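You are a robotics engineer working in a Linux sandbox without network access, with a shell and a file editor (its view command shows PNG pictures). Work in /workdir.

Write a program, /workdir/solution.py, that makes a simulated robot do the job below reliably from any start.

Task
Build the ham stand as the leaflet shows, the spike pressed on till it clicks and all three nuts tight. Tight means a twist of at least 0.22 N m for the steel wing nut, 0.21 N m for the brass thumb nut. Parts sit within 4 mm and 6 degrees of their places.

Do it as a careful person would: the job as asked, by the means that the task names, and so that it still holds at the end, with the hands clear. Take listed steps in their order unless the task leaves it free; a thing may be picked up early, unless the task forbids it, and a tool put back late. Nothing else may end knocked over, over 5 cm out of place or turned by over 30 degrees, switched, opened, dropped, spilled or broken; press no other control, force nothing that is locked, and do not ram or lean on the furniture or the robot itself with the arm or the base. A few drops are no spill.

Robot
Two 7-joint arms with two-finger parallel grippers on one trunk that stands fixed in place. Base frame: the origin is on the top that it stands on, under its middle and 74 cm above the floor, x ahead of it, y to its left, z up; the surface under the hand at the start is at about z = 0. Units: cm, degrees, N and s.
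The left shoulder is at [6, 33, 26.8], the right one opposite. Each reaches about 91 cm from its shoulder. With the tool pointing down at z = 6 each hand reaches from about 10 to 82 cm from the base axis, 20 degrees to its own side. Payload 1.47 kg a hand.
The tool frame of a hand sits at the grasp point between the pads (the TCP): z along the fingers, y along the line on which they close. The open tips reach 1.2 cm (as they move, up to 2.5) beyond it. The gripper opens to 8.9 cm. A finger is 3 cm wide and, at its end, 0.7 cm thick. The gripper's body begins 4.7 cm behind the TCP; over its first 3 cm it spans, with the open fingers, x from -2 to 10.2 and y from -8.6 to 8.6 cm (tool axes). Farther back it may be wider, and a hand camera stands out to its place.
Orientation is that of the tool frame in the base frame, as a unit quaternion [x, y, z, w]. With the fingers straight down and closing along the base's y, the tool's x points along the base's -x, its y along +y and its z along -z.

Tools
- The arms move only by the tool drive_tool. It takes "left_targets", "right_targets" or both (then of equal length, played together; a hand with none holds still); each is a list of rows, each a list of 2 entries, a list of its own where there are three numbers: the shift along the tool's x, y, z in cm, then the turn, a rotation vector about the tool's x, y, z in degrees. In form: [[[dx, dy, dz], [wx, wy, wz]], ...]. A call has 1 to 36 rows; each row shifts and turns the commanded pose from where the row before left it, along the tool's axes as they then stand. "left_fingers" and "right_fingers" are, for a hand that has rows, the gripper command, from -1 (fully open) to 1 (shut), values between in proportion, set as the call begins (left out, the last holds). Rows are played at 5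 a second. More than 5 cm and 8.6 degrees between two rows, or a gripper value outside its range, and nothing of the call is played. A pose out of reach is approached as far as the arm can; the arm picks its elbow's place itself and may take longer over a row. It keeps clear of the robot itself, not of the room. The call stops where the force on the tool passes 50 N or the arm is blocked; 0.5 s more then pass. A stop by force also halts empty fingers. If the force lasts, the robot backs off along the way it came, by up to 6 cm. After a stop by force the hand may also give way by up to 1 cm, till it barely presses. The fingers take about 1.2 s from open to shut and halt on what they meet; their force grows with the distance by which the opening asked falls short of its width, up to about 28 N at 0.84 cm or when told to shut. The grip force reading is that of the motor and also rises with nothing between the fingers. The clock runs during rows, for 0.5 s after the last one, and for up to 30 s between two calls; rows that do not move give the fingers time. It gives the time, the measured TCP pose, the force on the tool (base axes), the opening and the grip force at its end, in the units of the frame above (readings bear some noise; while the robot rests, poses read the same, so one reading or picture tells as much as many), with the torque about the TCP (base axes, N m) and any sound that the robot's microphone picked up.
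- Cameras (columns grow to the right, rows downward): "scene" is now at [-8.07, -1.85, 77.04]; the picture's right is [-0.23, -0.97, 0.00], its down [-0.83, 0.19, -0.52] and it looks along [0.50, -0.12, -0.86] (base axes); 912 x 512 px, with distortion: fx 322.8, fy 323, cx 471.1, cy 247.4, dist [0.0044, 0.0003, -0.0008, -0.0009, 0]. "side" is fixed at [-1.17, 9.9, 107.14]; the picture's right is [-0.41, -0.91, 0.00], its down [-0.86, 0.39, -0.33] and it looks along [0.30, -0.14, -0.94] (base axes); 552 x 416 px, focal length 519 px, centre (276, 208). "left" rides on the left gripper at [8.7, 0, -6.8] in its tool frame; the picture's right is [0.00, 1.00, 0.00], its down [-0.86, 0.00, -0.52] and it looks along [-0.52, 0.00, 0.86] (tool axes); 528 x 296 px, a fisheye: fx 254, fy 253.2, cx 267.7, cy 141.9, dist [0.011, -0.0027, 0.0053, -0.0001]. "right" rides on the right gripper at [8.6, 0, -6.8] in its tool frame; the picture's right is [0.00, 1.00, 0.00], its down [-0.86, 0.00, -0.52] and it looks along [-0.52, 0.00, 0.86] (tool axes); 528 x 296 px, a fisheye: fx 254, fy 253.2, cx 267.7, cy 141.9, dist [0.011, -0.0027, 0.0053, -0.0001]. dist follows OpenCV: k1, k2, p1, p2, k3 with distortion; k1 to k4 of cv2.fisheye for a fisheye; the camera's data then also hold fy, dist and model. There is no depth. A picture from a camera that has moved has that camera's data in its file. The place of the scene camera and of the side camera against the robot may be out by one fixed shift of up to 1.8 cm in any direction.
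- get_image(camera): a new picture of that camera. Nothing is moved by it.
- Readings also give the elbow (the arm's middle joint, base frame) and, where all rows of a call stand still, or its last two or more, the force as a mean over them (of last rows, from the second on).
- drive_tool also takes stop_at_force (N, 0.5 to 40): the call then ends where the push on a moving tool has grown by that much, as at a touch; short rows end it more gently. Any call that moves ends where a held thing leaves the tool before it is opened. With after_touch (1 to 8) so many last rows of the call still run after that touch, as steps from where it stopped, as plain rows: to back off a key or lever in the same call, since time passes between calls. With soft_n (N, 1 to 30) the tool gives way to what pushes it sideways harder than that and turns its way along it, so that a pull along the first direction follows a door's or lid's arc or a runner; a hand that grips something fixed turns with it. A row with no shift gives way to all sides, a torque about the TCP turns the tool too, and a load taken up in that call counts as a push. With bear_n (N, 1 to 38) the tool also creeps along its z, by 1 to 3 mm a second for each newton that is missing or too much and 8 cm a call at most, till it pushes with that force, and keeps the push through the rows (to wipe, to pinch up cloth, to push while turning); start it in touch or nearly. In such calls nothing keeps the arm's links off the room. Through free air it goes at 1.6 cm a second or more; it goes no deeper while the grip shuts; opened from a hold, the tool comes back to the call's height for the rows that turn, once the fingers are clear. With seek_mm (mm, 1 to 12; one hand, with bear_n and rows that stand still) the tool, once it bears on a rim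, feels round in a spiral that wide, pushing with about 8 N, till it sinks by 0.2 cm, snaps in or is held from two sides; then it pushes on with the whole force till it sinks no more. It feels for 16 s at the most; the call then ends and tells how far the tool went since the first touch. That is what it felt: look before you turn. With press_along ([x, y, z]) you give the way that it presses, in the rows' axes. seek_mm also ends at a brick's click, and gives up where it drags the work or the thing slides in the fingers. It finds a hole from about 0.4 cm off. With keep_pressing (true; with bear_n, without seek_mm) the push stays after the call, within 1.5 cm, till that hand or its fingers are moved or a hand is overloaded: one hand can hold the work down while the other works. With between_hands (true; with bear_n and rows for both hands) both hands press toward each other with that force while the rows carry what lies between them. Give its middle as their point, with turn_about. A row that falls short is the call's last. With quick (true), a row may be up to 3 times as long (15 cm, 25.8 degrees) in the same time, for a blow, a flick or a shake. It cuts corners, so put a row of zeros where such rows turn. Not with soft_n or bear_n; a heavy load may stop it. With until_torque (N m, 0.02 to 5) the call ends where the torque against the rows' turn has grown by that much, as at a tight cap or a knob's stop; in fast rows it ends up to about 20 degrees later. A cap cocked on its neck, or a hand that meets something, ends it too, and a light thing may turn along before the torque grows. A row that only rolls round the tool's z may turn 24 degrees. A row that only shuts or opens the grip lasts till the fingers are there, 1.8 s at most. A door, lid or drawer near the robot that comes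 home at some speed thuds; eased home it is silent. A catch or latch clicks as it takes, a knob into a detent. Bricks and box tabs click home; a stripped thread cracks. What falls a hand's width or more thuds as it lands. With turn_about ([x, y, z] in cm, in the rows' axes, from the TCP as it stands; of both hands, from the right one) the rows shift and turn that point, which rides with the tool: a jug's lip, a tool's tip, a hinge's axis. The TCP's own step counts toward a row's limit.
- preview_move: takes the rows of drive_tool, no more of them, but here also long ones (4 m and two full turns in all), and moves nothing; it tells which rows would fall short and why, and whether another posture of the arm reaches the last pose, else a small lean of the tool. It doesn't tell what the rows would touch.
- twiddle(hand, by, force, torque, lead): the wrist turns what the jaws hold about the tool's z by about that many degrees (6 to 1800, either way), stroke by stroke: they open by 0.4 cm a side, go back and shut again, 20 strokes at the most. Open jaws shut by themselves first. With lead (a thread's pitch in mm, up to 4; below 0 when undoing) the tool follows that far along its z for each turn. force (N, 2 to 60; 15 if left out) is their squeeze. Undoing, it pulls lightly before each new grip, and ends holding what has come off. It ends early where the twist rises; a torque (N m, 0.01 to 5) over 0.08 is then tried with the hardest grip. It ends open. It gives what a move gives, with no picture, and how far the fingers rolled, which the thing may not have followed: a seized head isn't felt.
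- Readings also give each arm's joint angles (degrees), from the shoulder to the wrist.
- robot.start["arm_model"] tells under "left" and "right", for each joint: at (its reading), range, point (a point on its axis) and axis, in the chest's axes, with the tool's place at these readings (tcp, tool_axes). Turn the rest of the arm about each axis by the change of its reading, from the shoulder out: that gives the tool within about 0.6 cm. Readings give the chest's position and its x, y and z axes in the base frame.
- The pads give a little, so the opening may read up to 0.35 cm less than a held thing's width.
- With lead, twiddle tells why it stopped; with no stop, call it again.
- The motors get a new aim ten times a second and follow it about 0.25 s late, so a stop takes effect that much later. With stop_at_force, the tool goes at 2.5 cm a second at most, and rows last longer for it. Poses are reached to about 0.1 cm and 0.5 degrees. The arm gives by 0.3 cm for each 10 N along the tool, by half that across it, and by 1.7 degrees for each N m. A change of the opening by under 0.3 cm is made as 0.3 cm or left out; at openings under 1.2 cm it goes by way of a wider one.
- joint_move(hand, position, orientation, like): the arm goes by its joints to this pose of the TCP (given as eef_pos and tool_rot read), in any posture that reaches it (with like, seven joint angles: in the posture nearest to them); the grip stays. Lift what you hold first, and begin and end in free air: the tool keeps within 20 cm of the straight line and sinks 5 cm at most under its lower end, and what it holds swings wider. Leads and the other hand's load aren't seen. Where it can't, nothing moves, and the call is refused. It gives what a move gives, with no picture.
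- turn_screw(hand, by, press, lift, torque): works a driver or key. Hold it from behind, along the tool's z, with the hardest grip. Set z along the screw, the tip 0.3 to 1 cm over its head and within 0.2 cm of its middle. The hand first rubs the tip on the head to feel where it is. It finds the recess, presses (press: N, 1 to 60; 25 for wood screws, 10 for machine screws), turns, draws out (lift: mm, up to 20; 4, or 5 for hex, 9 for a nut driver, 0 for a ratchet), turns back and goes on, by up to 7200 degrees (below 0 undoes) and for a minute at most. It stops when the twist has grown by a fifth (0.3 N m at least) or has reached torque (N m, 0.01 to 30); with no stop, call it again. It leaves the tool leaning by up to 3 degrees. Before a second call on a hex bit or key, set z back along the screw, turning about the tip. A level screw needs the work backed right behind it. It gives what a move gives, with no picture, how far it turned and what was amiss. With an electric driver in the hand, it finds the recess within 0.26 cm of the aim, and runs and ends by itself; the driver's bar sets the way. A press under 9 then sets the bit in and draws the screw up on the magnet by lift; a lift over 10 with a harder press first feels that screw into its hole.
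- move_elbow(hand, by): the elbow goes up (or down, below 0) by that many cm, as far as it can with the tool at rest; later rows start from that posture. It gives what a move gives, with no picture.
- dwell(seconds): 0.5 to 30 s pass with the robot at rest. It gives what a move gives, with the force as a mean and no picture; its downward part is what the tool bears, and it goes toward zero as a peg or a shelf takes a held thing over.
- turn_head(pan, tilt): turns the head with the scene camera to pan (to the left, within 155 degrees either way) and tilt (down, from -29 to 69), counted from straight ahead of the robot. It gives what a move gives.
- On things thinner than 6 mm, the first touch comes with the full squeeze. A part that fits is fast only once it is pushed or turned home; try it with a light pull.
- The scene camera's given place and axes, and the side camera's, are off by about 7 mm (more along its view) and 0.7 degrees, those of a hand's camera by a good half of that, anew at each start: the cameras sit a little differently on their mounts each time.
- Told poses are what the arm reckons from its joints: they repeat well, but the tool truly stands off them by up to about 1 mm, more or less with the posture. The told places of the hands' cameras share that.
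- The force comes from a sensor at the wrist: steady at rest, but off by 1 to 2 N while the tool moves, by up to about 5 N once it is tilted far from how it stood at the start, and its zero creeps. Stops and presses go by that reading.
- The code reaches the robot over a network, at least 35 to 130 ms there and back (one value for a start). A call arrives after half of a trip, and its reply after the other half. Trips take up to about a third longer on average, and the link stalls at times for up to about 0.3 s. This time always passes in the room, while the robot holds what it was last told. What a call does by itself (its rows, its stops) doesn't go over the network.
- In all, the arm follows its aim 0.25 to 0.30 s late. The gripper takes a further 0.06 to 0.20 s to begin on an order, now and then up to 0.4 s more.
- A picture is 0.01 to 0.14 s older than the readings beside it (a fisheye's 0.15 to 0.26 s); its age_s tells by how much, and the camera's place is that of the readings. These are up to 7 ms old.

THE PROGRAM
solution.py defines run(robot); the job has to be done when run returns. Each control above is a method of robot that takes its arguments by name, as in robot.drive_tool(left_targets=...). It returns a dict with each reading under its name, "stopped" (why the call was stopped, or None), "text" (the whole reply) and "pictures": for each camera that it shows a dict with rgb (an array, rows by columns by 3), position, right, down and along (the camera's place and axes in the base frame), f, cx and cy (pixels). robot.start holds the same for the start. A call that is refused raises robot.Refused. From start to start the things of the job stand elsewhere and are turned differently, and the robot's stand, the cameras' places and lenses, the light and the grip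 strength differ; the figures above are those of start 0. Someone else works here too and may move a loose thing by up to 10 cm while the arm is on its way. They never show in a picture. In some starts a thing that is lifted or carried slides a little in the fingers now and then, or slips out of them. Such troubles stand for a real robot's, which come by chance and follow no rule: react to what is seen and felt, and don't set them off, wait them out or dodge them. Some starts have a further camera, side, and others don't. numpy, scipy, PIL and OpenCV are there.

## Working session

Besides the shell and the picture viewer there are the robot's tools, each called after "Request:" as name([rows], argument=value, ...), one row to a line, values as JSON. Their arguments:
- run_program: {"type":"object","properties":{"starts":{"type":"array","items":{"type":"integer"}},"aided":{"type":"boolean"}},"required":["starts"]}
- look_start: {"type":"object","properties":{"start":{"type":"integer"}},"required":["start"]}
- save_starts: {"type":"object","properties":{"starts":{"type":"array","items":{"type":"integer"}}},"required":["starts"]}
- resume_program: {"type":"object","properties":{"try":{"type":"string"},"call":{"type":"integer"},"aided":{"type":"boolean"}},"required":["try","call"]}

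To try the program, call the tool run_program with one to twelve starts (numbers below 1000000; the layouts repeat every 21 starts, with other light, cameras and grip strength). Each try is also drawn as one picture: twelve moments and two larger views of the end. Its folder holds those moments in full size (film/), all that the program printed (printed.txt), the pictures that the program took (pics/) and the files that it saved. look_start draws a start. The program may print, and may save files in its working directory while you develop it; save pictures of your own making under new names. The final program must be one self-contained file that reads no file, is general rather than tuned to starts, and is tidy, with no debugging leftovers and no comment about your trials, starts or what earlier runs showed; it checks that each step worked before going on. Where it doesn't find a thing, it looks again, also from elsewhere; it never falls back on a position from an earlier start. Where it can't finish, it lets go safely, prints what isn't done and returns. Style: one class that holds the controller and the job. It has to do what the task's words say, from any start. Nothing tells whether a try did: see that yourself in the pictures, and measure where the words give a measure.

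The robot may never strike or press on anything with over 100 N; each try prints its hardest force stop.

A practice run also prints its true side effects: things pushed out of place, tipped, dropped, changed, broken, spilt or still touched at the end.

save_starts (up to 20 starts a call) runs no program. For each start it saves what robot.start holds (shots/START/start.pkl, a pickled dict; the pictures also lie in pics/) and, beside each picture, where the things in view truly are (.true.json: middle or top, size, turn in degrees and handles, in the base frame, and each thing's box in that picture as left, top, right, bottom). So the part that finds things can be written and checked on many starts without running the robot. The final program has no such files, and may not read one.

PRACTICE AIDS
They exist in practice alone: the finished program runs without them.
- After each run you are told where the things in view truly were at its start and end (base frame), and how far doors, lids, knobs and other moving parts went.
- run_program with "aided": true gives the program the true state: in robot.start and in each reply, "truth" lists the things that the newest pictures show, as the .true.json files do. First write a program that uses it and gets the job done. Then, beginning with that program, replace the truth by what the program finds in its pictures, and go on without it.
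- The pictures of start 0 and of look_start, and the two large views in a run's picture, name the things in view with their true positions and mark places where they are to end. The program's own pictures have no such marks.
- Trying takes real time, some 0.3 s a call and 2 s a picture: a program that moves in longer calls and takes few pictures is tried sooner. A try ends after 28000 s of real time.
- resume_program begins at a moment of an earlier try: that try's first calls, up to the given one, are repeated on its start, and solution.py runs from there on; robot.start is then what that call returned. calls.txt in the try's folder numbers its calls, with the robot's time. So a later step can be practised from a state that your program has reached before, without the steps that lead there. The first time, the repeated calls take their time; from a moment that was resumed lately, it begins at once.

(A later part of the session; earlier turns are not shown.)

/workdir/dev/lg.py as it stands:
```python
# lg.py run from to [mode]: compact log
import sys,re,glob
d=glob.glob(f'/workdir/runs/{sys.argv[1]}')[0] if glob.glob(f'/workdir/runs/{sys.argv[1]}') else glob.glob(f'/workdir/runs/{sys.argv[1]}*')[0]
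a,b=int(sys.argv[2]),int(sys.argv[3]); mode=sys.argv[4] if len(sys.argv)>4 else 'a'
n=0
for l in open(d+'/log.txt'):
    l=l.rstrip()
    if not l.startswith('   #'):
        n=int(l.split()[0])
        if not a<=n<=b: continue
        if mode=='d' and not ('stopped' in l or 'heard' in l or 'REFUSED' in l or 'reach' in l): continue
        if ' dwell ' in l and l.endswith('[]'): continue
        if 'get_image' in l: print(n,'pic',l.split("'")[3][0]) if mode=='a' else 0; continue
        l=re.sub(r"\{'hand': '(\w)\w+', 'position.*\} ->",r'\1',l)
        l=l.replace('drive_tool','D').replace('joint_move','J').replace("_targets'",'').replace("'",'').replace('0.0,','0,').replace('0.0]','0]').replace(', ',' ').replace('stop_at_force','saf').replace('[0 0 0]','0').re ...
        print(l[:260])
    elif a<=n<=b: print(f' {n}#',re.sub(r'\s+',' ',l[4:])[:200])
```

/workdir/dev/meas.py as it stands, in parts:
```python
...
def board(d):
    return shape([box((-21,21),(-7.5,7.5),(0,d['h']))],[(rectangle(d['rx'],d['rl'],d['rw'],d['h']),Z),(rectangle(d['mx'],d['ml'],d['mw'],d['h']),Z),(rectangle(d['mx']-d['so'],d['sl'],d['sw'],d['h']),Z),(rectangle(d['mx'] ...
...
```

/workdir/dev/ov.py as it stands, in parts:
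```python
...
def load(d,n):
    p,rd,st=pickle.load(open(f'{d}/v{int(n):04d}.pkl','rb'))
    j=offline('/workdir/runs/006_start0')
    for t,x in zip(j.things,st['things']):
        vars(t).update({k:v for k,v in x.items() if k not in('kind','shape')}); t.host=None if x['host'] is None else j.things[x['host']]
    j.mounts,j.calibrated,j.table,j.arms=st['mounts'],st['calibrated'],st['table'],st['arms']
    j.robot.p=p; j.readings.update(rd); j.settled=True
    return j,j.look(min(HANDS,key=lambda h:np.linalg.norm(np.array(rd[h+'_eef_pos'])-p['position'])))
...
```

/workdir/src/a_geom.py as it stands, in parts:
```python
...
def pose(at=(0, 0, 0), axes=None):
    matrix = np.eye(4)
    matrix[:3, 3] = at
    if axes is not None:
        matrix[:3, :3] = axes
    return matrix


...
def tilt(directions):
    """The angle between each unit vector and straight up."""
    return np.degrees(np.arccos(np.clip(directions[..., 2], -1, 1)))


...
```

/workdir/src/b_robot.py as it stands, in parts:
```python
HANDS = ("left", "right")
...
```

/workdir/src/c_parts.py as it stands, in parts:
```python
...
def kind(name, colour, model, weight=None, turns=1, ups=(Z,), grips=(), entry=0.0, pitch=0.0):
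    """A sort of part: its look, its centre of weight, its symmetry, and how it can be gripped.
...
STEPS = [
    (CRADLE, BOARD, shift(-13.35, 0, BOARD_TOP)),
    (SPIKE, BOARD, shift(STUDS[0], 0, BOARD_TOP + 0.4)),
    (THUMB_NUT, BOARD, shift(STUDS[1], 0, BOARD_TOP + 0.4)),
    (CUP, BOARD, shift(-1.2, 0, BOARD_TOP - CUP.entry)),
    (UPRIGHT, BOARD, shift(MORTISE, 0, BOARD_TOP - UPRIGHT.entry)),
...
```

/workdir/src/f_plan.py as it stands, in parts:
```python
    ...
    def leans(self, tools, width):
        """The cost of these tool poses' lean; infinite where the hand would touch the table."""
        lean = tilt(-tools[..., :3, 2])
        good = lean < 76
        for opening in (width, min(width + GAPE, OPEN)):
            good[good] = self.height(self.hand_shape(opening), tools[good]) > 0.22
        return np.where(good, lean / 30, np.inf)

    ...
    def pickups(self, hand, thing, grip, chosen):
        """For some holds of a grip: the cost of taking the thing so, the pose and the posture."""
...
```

```bash
cd /workdir; cat dev/off.py; cat dev/t10.py; cat dev/t7.py; cat dev/t3.py; python3 dev/lg.py 026_start2 76 132 d | cut -c1-170; ls runs/025_*/drop*.pkl
```

```text
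# offline harness: the class on recorded pictures
import sys,pickle,glob,time,os
def source(extra=()):
    return ''.join(open('/workdir/'+f).read() for f in ['src/a_geom.py','src/b_robot.py','src/c_parts.py','src/c2_pictures.py','src/c3_head.py','src/d_arm.py','src/e_vision.py','src/f_plan.py','src/g_track.py','src/h_job.py',*extra])
exec(source())
exec(open('/workdir/dev/lib.py').read().split('\n',2)[2])
class Fake:
    def get_image(s,camera): return {'pictures':{camera:s.p}}
def offline(d):
    r=Fake(); r.start=pickle.load(open(d+'/start.pkl','rb')); return HamStand(r)
def replay(j,f):
    p,rd,_=pickle.load(open(f,'rb')); j.robot.p=p; j.readings.update(rd); j.settled=True
    return j.look('left' if np.linalg.norm(np.array(rd['left_eef_pos'])-p['position'])<np.linalg.norm(np.array(rd['right_eef_pos'])-p['position']) else 'right')
def new(kind,at=None): return Record(kind=kind,shape=kind.shape,pose=at,hand=None,grip=None,host=None,seat=None)
def err(kind,A,B):
    m=kind.shape.middle[None]; a=min(gap_between(A,B@s)[1] for s in kind.symmetries)
    if kind is SPIKE: a=np.degrees(np.arccos(np.clip(A[:3,2]@B[:3,2],-1,1)))
    return np.linalg.norm(carry(A,m)-carry(B,m)),a

def truemap(j,tr):
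    for t in tr:
        k=TN[t['name']]; next(u for u in j.things if u.kind is k and u.pose is None).pose=truepose(t)
HamStand.debug=lambda s,*a: print('   #',*a) if os.environ.get('V') else None
from ov import *
def fromcp(d,name):
    st=pickle.load(open(f'/workdir/runs/{d}/cp_{name}.pkl','rb')); n=st[2]
    fs=[int(f[-8:-4]) for f in sorted(glob.glob(f'/workdir/runs/{d}/v0*.pkl'))]
    j,v=load('/workdir/runs/'+d,max(k for k in fs if k<=n)); st=st[0]
    for t,x in zip(j.things,st['things']):
        vars(t).update({k:v for k,v in x.items() if k not in('kind','shape')}); t.host=None if x['host'] is None else j.things[x['host']]
    j.mounts,j.calibrated,j.table,j.arms=st['mounts'],st['calibrated'],st['table'],st['arms']
    return j
if __name__=='__main__':
    j=fromcp('023_start3','done0'); th=j.things[3]; th.pose=shift(42,44); seat=j.board.pose@STEPS[1][2]; print(seat[:3,3])
    for hand in HANDS:
      for yaw in range(0,360,30):
        tool=seat@turn(Z,yaw)@shift(z=0.35+fingertip(1.6))@DOWN
        things=j.obstacles([th]); fixed=[t for t in things if t.host or t is j.board]
        c,q=j.postures(hand,np.array([[shift(z=3.4)@tool,tool,tool@shift(z=-7)]]),[th])[::-1]
        print(hand,yaw,'room',j.room(j.hand_shape(3.2),tool[None],fixed,1),j.room(j.hand_shape(3.2),tool[None],things,1),'pillar',j.pillar_room(tool[None]),'post',c)
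# survey replay: t7.py dirs...
from ov import *
cv2.setNumThreads(1)
def views_of(d):
    fs=sorted(glob.glob(d+'/sv_*.pkl'))
    if fs:
        j=offline(d); return j,[replay(j,f) for f in fs],[],survey_truth(int(d.split('start')[1]))
    n=pickle.load(open(d+'/cp_survey.pkl','rb'))[2]; j=offline('/workdir/runs/006_start0'); j.arms=pickle.load(open(d+'/cp_survey.pkl','rb'))[0]['arms']
    V=[replay(j,f) for f in sorted(glob.glob(d+'/v0*.pkl')) if int(f[-8:-4])<=n]
    k=sum(v.told[2,3]>42 for v in V[:10])
    return j,V[:k],V[k:],pickle.load(open(d+'/truth.pkl','rb'))
def run(d,only=None):
    j,V,C,tr=views_of(d); t0=time.time(); merits={}
    j.debug=lambda *a: merits.setdefault(a[1],[]).append(a[2][1:]) if a[0]=='found' else 0
    j.find_table(V)
    for kind in (BOARD,LEAFLET,UPRIGHT):
        if only and kind.name not in only: continue
        j.identify([t for t in j.missing() if t.kind is kind],V,0.3)
    if not only:
        for h in HANDS:
            for w in ((14,10,7,5,3),(3,2,2,1.5)): j.board.pose,f=j.fit(j.board,j.board.pose,[v for v in V+C if v.hand==h],(.7,.7,.01,.05,.05,2),w,mount=True)
        j.calibrated=set(HANDS)
        for v in V: v.shades=[]
        for steel in (False,True): j.identify([t for t in j.missing() if (t.kind.colour=='steel')==steel],V+C,0.55)
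    out=[]
    for t in j.things:
        if only and t.kind.name not in only: continue
        if t.pose is None: out.append('NONE '+t.kind.name); continue
        e=min([err(t.kind,t.pose,truepose(u)) for u in tr if TN[u['name']] is t.kind],default=(0,0))
        m=merits[t.kind.name].pop(0)
        out.append(t.kind.name[:3]+m+(f' ({e[0]:.1f},{e[1]:.0f})' if only else f' !!{e[0]:.1f},{e[1]:.0f}' if e[0]>.8 or (e[1]>14 and t.kind not in(SPACER,THUMB_NUT)) else ''))
    print(d.split('/')[-1],f'{time.time()-t0:.0f}s',' '.join(out),flush=True)
if __name__=='__main__':
    only=os.environ.get('ONLY')
    for a in sys.argv[1:]:
        for d in sorted(glob.glob(f'/workdir/runs/{a}')): run(d,only and only.split(','))
from off import *
import re
def lean(T): return np.degrees(np.arccos(np.clip(-T[2,2],-1,1)))
def run(n):
    j=offline(survey_dir(n)); truemap(j,survey_truth(n)); out=[]; t00=time.time()
    j.find_table([replay(j,f) for f in sorted(glob.glob(survey_dir(n)+'/sv_*.pkl'))])
    for kind,hk,seat in STEPS:
        host=next(t for t in j.things if t.kind is hk); th=next(t for t in j.things if t.kind is kind and t.host is None)
        S=host.pose@seat; o=kind.name[:3]+':'
        for k in range(3):
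            t0=time.time(); p=j.plan_seating(th,S) if th.pose[2,2]>.9 else None
            if p:
                o+=f"{p.hand[0].upper()}{p.cost:.1f}"+(f"/{lean(p.goal@p.tool):.0f}°" if lean(p.goal@p.tool)>1 else ''); break
            p=j.plan_staging(th,S)
            if not p: o+='!!NONE'; break
            o+=f"{p.hand[0]}{p.cost:.1f}w{p.width}/{lean(p.goal@p.tool):.0f}°>"
            th.pose=p.goal if p.goal[2,2]<.5 else pose(p.goal[:3,3]*(1,1,0))@turn(Z,np.degrees(np.arctan2(-p.goal[0,1],p.goal[1,1])))
        else: o+='!!LOOP'
        if '!!' in o or o.count('>')>(1 if kind in (SPIKE,WING_NUT) else 0) or p.cost>6 or any(float(x)>12 for x in re.findall(r'[lr](\d+\.\d)',o)): out.append(o)
        th.pose=S; th.host=host
    print(n,f'{time.time()-t00:.0f}s',' '.join(out),flush=True)
for n in sys.argv[1:]: run(int(n))
 79#  calibrated left 11 [np.float32(0.96)]
 79#  found brace 0.89 [ 36.54 -51.14 0.01] 1.0
 79#  found saddle 0.88 [43.41 -4.75 0.09] 1.0
 79#  found drip cup 0.86 [57.02 22.59 -0.01] 1.0
 79#  found brace 0.81 [ 35.41 -66.12 0. ] 1.0
 79#  found cradle 0.80 [29.55 7.49 -0.02] 1.0
 79#  found clamp bar 0.86 [42.14 20.56 -0.02] 1.0
 79#  found brass thumb nut 0.82 [13.85 20.57 0.02] 1.0
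 79#  found wing nut 0.78 [ 19.05 -58.03 0.86] 0.0
 79#  found spike 0.77 [12.27 -4.65 0.79] 0.0
 79#  found spacer 0.73 [ 41.39 -42.75 0.01] 1.0
 79#  found wing nut 0.73 [ 29.89 -54.51 0.86] 0.0
 79#  found spacer 0.70 [ 42.92 -67.3 0.01] 1.0
 79#  [cp survey call 79]
 79#  plan cradle left True 0.0 4.96 [ 26.05 -11.47 3.1 ] 0.0
82 t=None preview_move {left: 4x[[0 0 1.75] 0]} -> None None None None [every row is in reach]
 84#  confirm cradle 0.82 [0.88 0.88] [ 0. -0.04 0.04] [-0.03 -0.01 -0.01]
 87#  confirm cradle 0.90 [0.9 0.89] [0.04 0. 0.01] [-0.03 0.04 -0.05]
 89#  gripped 5.02 4.96 27.2 [-0.6 0.1 1.8]
 92#  held cradle 0.92 [-0. 0.01 0.06] [-0.2 -0.22 -0.17]
96 t=None preview_move {left: 2x[[-0.01 0.06 1.9] [0 0 0]]} -> None None None None [every row is in reach]
 98#  held cradle 0.89 [0.05 0.01 0.06] [-0.11 -0.26 -0.17]
 98#  confirm board 1.00 [0.94 0.28] [-0.04 -0.05 0.01] [ 0.02 -0.02 0.06]
 101#  held cradle 0.90 [0.1 0.02 0.01] [ 0.09 -0.02 -0.33]
 101#  confirm board 1.00 [0.95 0.3 ] [ 0. 0.02 -0.01] [ 0.01 -0.02 -0. ]
 102#  aimed [-0.05 0.03 1.51] [ 0.3 0.36 -0.19] F[ 0.1 -0.3 -1.9]
 103#  sunk [0.05 0.03 0.04] [ 0.07 0.13 -0.3 ] F[0.6 0.3 3.7]
 103#  [cp in0 call 103]
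 107#  seated cradle 0.89 [ 0. -0.04 0.12] [ 0.28 0.3 -0.15]
 107#  [cp done0 call 107]
 107#  plan spike left False 2.4 1.6 [29.75 6.42 0.8 ] 90.0
111 t=None preview_move {left: 4x[[0 0 1.75] [0 0 -0]]} -> None None None None [every row is in reach]
 113#  confirm spike 0.68 [0.98 1. ] [ 0.14 0.07 -0.02] [-4.28 0. -0. ]
 116#  confirm spike 0.77 [0.87 1. ] [-0.16 0.05 -0.01] [2.86 0.03 0.01]
 118#  gripped 1.55 1.6 27.5 [ 0.1 -0.3 0. ]
 121#  held spike 0.79 [-0.04 0.05 0.01] [-0.02 0.19 0. ]
124 t=None preview_move {left: 3x[[0 0 1.67] [0 0 -0]]} -> None None None None [every row is in reach]
 126#  held spike 0.87 [ 0.05 0. -0.01] [-0.06 -0.22 0. ]
128 t=184.6 D {left: 23x[[0 0 0.1] 0] saf: 2} -> [29.86 7.33 2.85] [0.1 -0.3 0.2] [0.03 -0.01 0] 1.55 [stopped in row 9 (left hand): the force on the tool changed by as m
 128#  set down -0.02736115581454268
 132#  confirm spike 0.68 [0.97 1. ] [-0.06 -0.03 -0.02] [ 1.76 -0.22 0. ]
 132#  plan spike right False 4.7 3.2 [29.8 6.41 0.79] 90.0
runs/025_start11/drop0.pkl
runs/025_start11/drop1.pkl
runs/025_start3/drop0.pkl
runs/025_start6/drop0.pkl
runs/025_start7/drop0.pkl
runs/025_start8/drop0.pkl
```

```bash
cd /workdir/dev; cat > t21.py <<'E'
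from ov import *
j,v=load('/workdir/runs/026_start2',132); th=j.things[3]; print(th.pose.round(2)); kind=th.kind
seat=j.board.pose@STEPS[1][2]
up=[s for s in kind.stances if s[0]<5]; print([(round(s[0]),round(s[1],1),round(tilt(s[2][:3,2]))) for s in kind.stances])
grip=kind.grips[0]
taking=j.leans((th.pose@kind.symmetries)@grip.tools[:,None],grip.width).min(axis=1); print(np.isfinite(taking).sum())
for s in up:
    own=j.leans(s[2]@grip.tools,grip.width); g=own+taking+grip.costs+s[1]; print(round(tilt(s[2][:3,2])),np.isfinite(own).sum(),np.isfinite(g).sum(),g.min())
    ch=np.flatnonzero(np.isfinite(g))
    if len(ch):
        for h in HANDS: c=j.pickups(h,th,grip,ch)[0]; print('   ',h,np.isfinite(c).sum(),c.min())
E
python3 t21.py
```

```text
[[ 0.13  0.98  0.16 29.82]
 [-0.02 -0.16  0.99  6.39]
 [ 0.99 -0.13  0.    0.79]
 [ 0.    0.    0.    1.  ]]
[(0, np.float64(0.0), 0), (0, np.float64(0.6), 5), (0, np.float64(1.2), 10), (0, np.float64(1.9), 15), (0, np.float64(2.5), 20), (90, np.float64(5.6), 45), (90, np.float64(5.0), 50), (90, np.float64(4.4), 55), (90, np.float64(3.8), 60), (90, np.float64(3.1), 65), (90, np.float64(2.5), 70), (90, np.float64(1.9), 75), (90, np.float64(1.2), 80), (90, np.float64(0.6), 85), (90, np.float64(0.0), 90), (90, np.float64(0.6), 95), (90, np.float64(1.2), 100), (90, np.float64(1.9), 105), (111, np.float64(0.1), 110), (111, np.float64(0.5), 115), (110, np.float64(1.5), 120), (110, np.float64(2.0), 125), (111, np.float64(2.4), 130), (111, np.float64(3.0), 135), (111, np.float64(3.7), 140), (111, np.float64(4.3), 145), (111, np.float64(4.9), 150), (111, np.float64(5.5), 155), (111, np.float64(6.2), 160), (111, np.float64(6.8), 165), (111, np.float64(7.4), 170), (111, np.float64(6.8), 165), (111, np.float64(6.2), 160), (111, np.float64(5.5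), 155), (111, np.float64(4.9), 150), (111, np.float64(4.3), 145), (111, np.float64(3.7), 140), (111, np.float64(3.0), 135), (111, np.float64(2.4), 130), (110, np.float64(2.0), 125), (111, np.float64(1.5), 120), (111, np.float64(0.5), 115), (111, np.float64(0.1), 110), (90, np.float64(1.9), 105), (90, np.float64(1.2), 100), (90, np.float64(0.6), 95), (90, np.float64(0.0), 90), (90, np.float64(0.6), 85), (90, np.float64(1.2), 80), (90, np.float64(1.9), 75), (90, np.float64(2.5), 70), (90, np.float64(3.1), 65), (90, np.float64(3.8), 60), (90, np.float64(4.4), 55), (90, np.float64(5.0), 50), (90, np.float64(5.6), 45), (0, np.float64(2.5), 20), (0, np.float64(1.9), 15), (0, np.float64(1.2), 10), (0, np.float64(0.6), 5), (0, np.float64(0.0), 0), (0, np.float64(0.6), 5), (0, np.float64(1.2), 10), (0, np.float64(1.9), 15), (0, np.float64(2.5), 20), (90, np.float64(5.6), 45), (90, np.float64(5.0), 50), (90, np.float64(4.4), 55), (90, np.float64(3.8), 60), (90, np.float64(3.1), 65), (90, np.float64(2.5), 70), (90, np.float64(1.9), 75), (90, np.float64(1.2), 80), (90, np.float64(0.6), 85), (90, np.float64(0.0), 90), (90, np.float64(0.6), 95), (90, np.float64(1.2), 100), (90, np.float64(1.9), 105), (111, np.float64(0.1), 110), (111, np.float64(0.5), 115), (111, np.float64(1.2), 120), (111, np.float64(1.8), 125), (111, np.float64(2.4), 130), (111, np.float64(3.0), 135), (111, np.float64(3.7), 140), (111, np.float64(4.3), 145), (111, np.float64(4.9), 150), (111, np.float64(5.5), 155), (111, np.float64(6.2), 160), (111, np.float64(6.8), 165), (111, np.float64(7.4), 170), (111, np.float64(6.8), 165), (111, np.float64(6.2), 160), (111, np.float64(5.5), 155), (111, np.float64(4.9), 150), (111, np.float64(4.3), 145), (111, np.float64(3.7), 140), (111, np.float64(3.0), 135), (111, np.float64(2.4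), 130), (111, np.float64(2.0), 125), (110, np.float64(1.5), 120), (111, np.float64(0.5), 115), (111, np.float64(0.1), 110), (90, np.float64(1.9), 105), (90, np.float64(1.2), 100), (90, np.float64(0.6), 95), (90, np.float64(0.0), 90), (90, np.float64(0.6), 85), (90, np.float64(1.2), 80), (90, np.float64(1.9), 75), (90, np.float64(2.5), 70), (90, np.float64(3.1), 65), (90, np.float64(3.8), 60), (90, np.float64(4.4), 55), (90, np.float64(5.0), 50), (90, np.float64(5.6), 45), (0, np.float64(2.5), 20), (0, np.float64(1.9), 15), (0, np.float64(1.2), 10), (0, np.float64(0.6), 5)]
0
0 116 0 inf
5 80 0 inf
10 30 0 inf
15 10 0 inf
20 0 0 inf
20 0 0 inf
15 10 0 inf
10 30 0 inf
5 80 0 inf
0 116 0 inf
5 158 0 inf
10 184 0 inf
15 200 0 inf
20 210 0 inf
20 210 0 inf
15 200 0 inf
10 184 0 inf
5 158 0 inf
```

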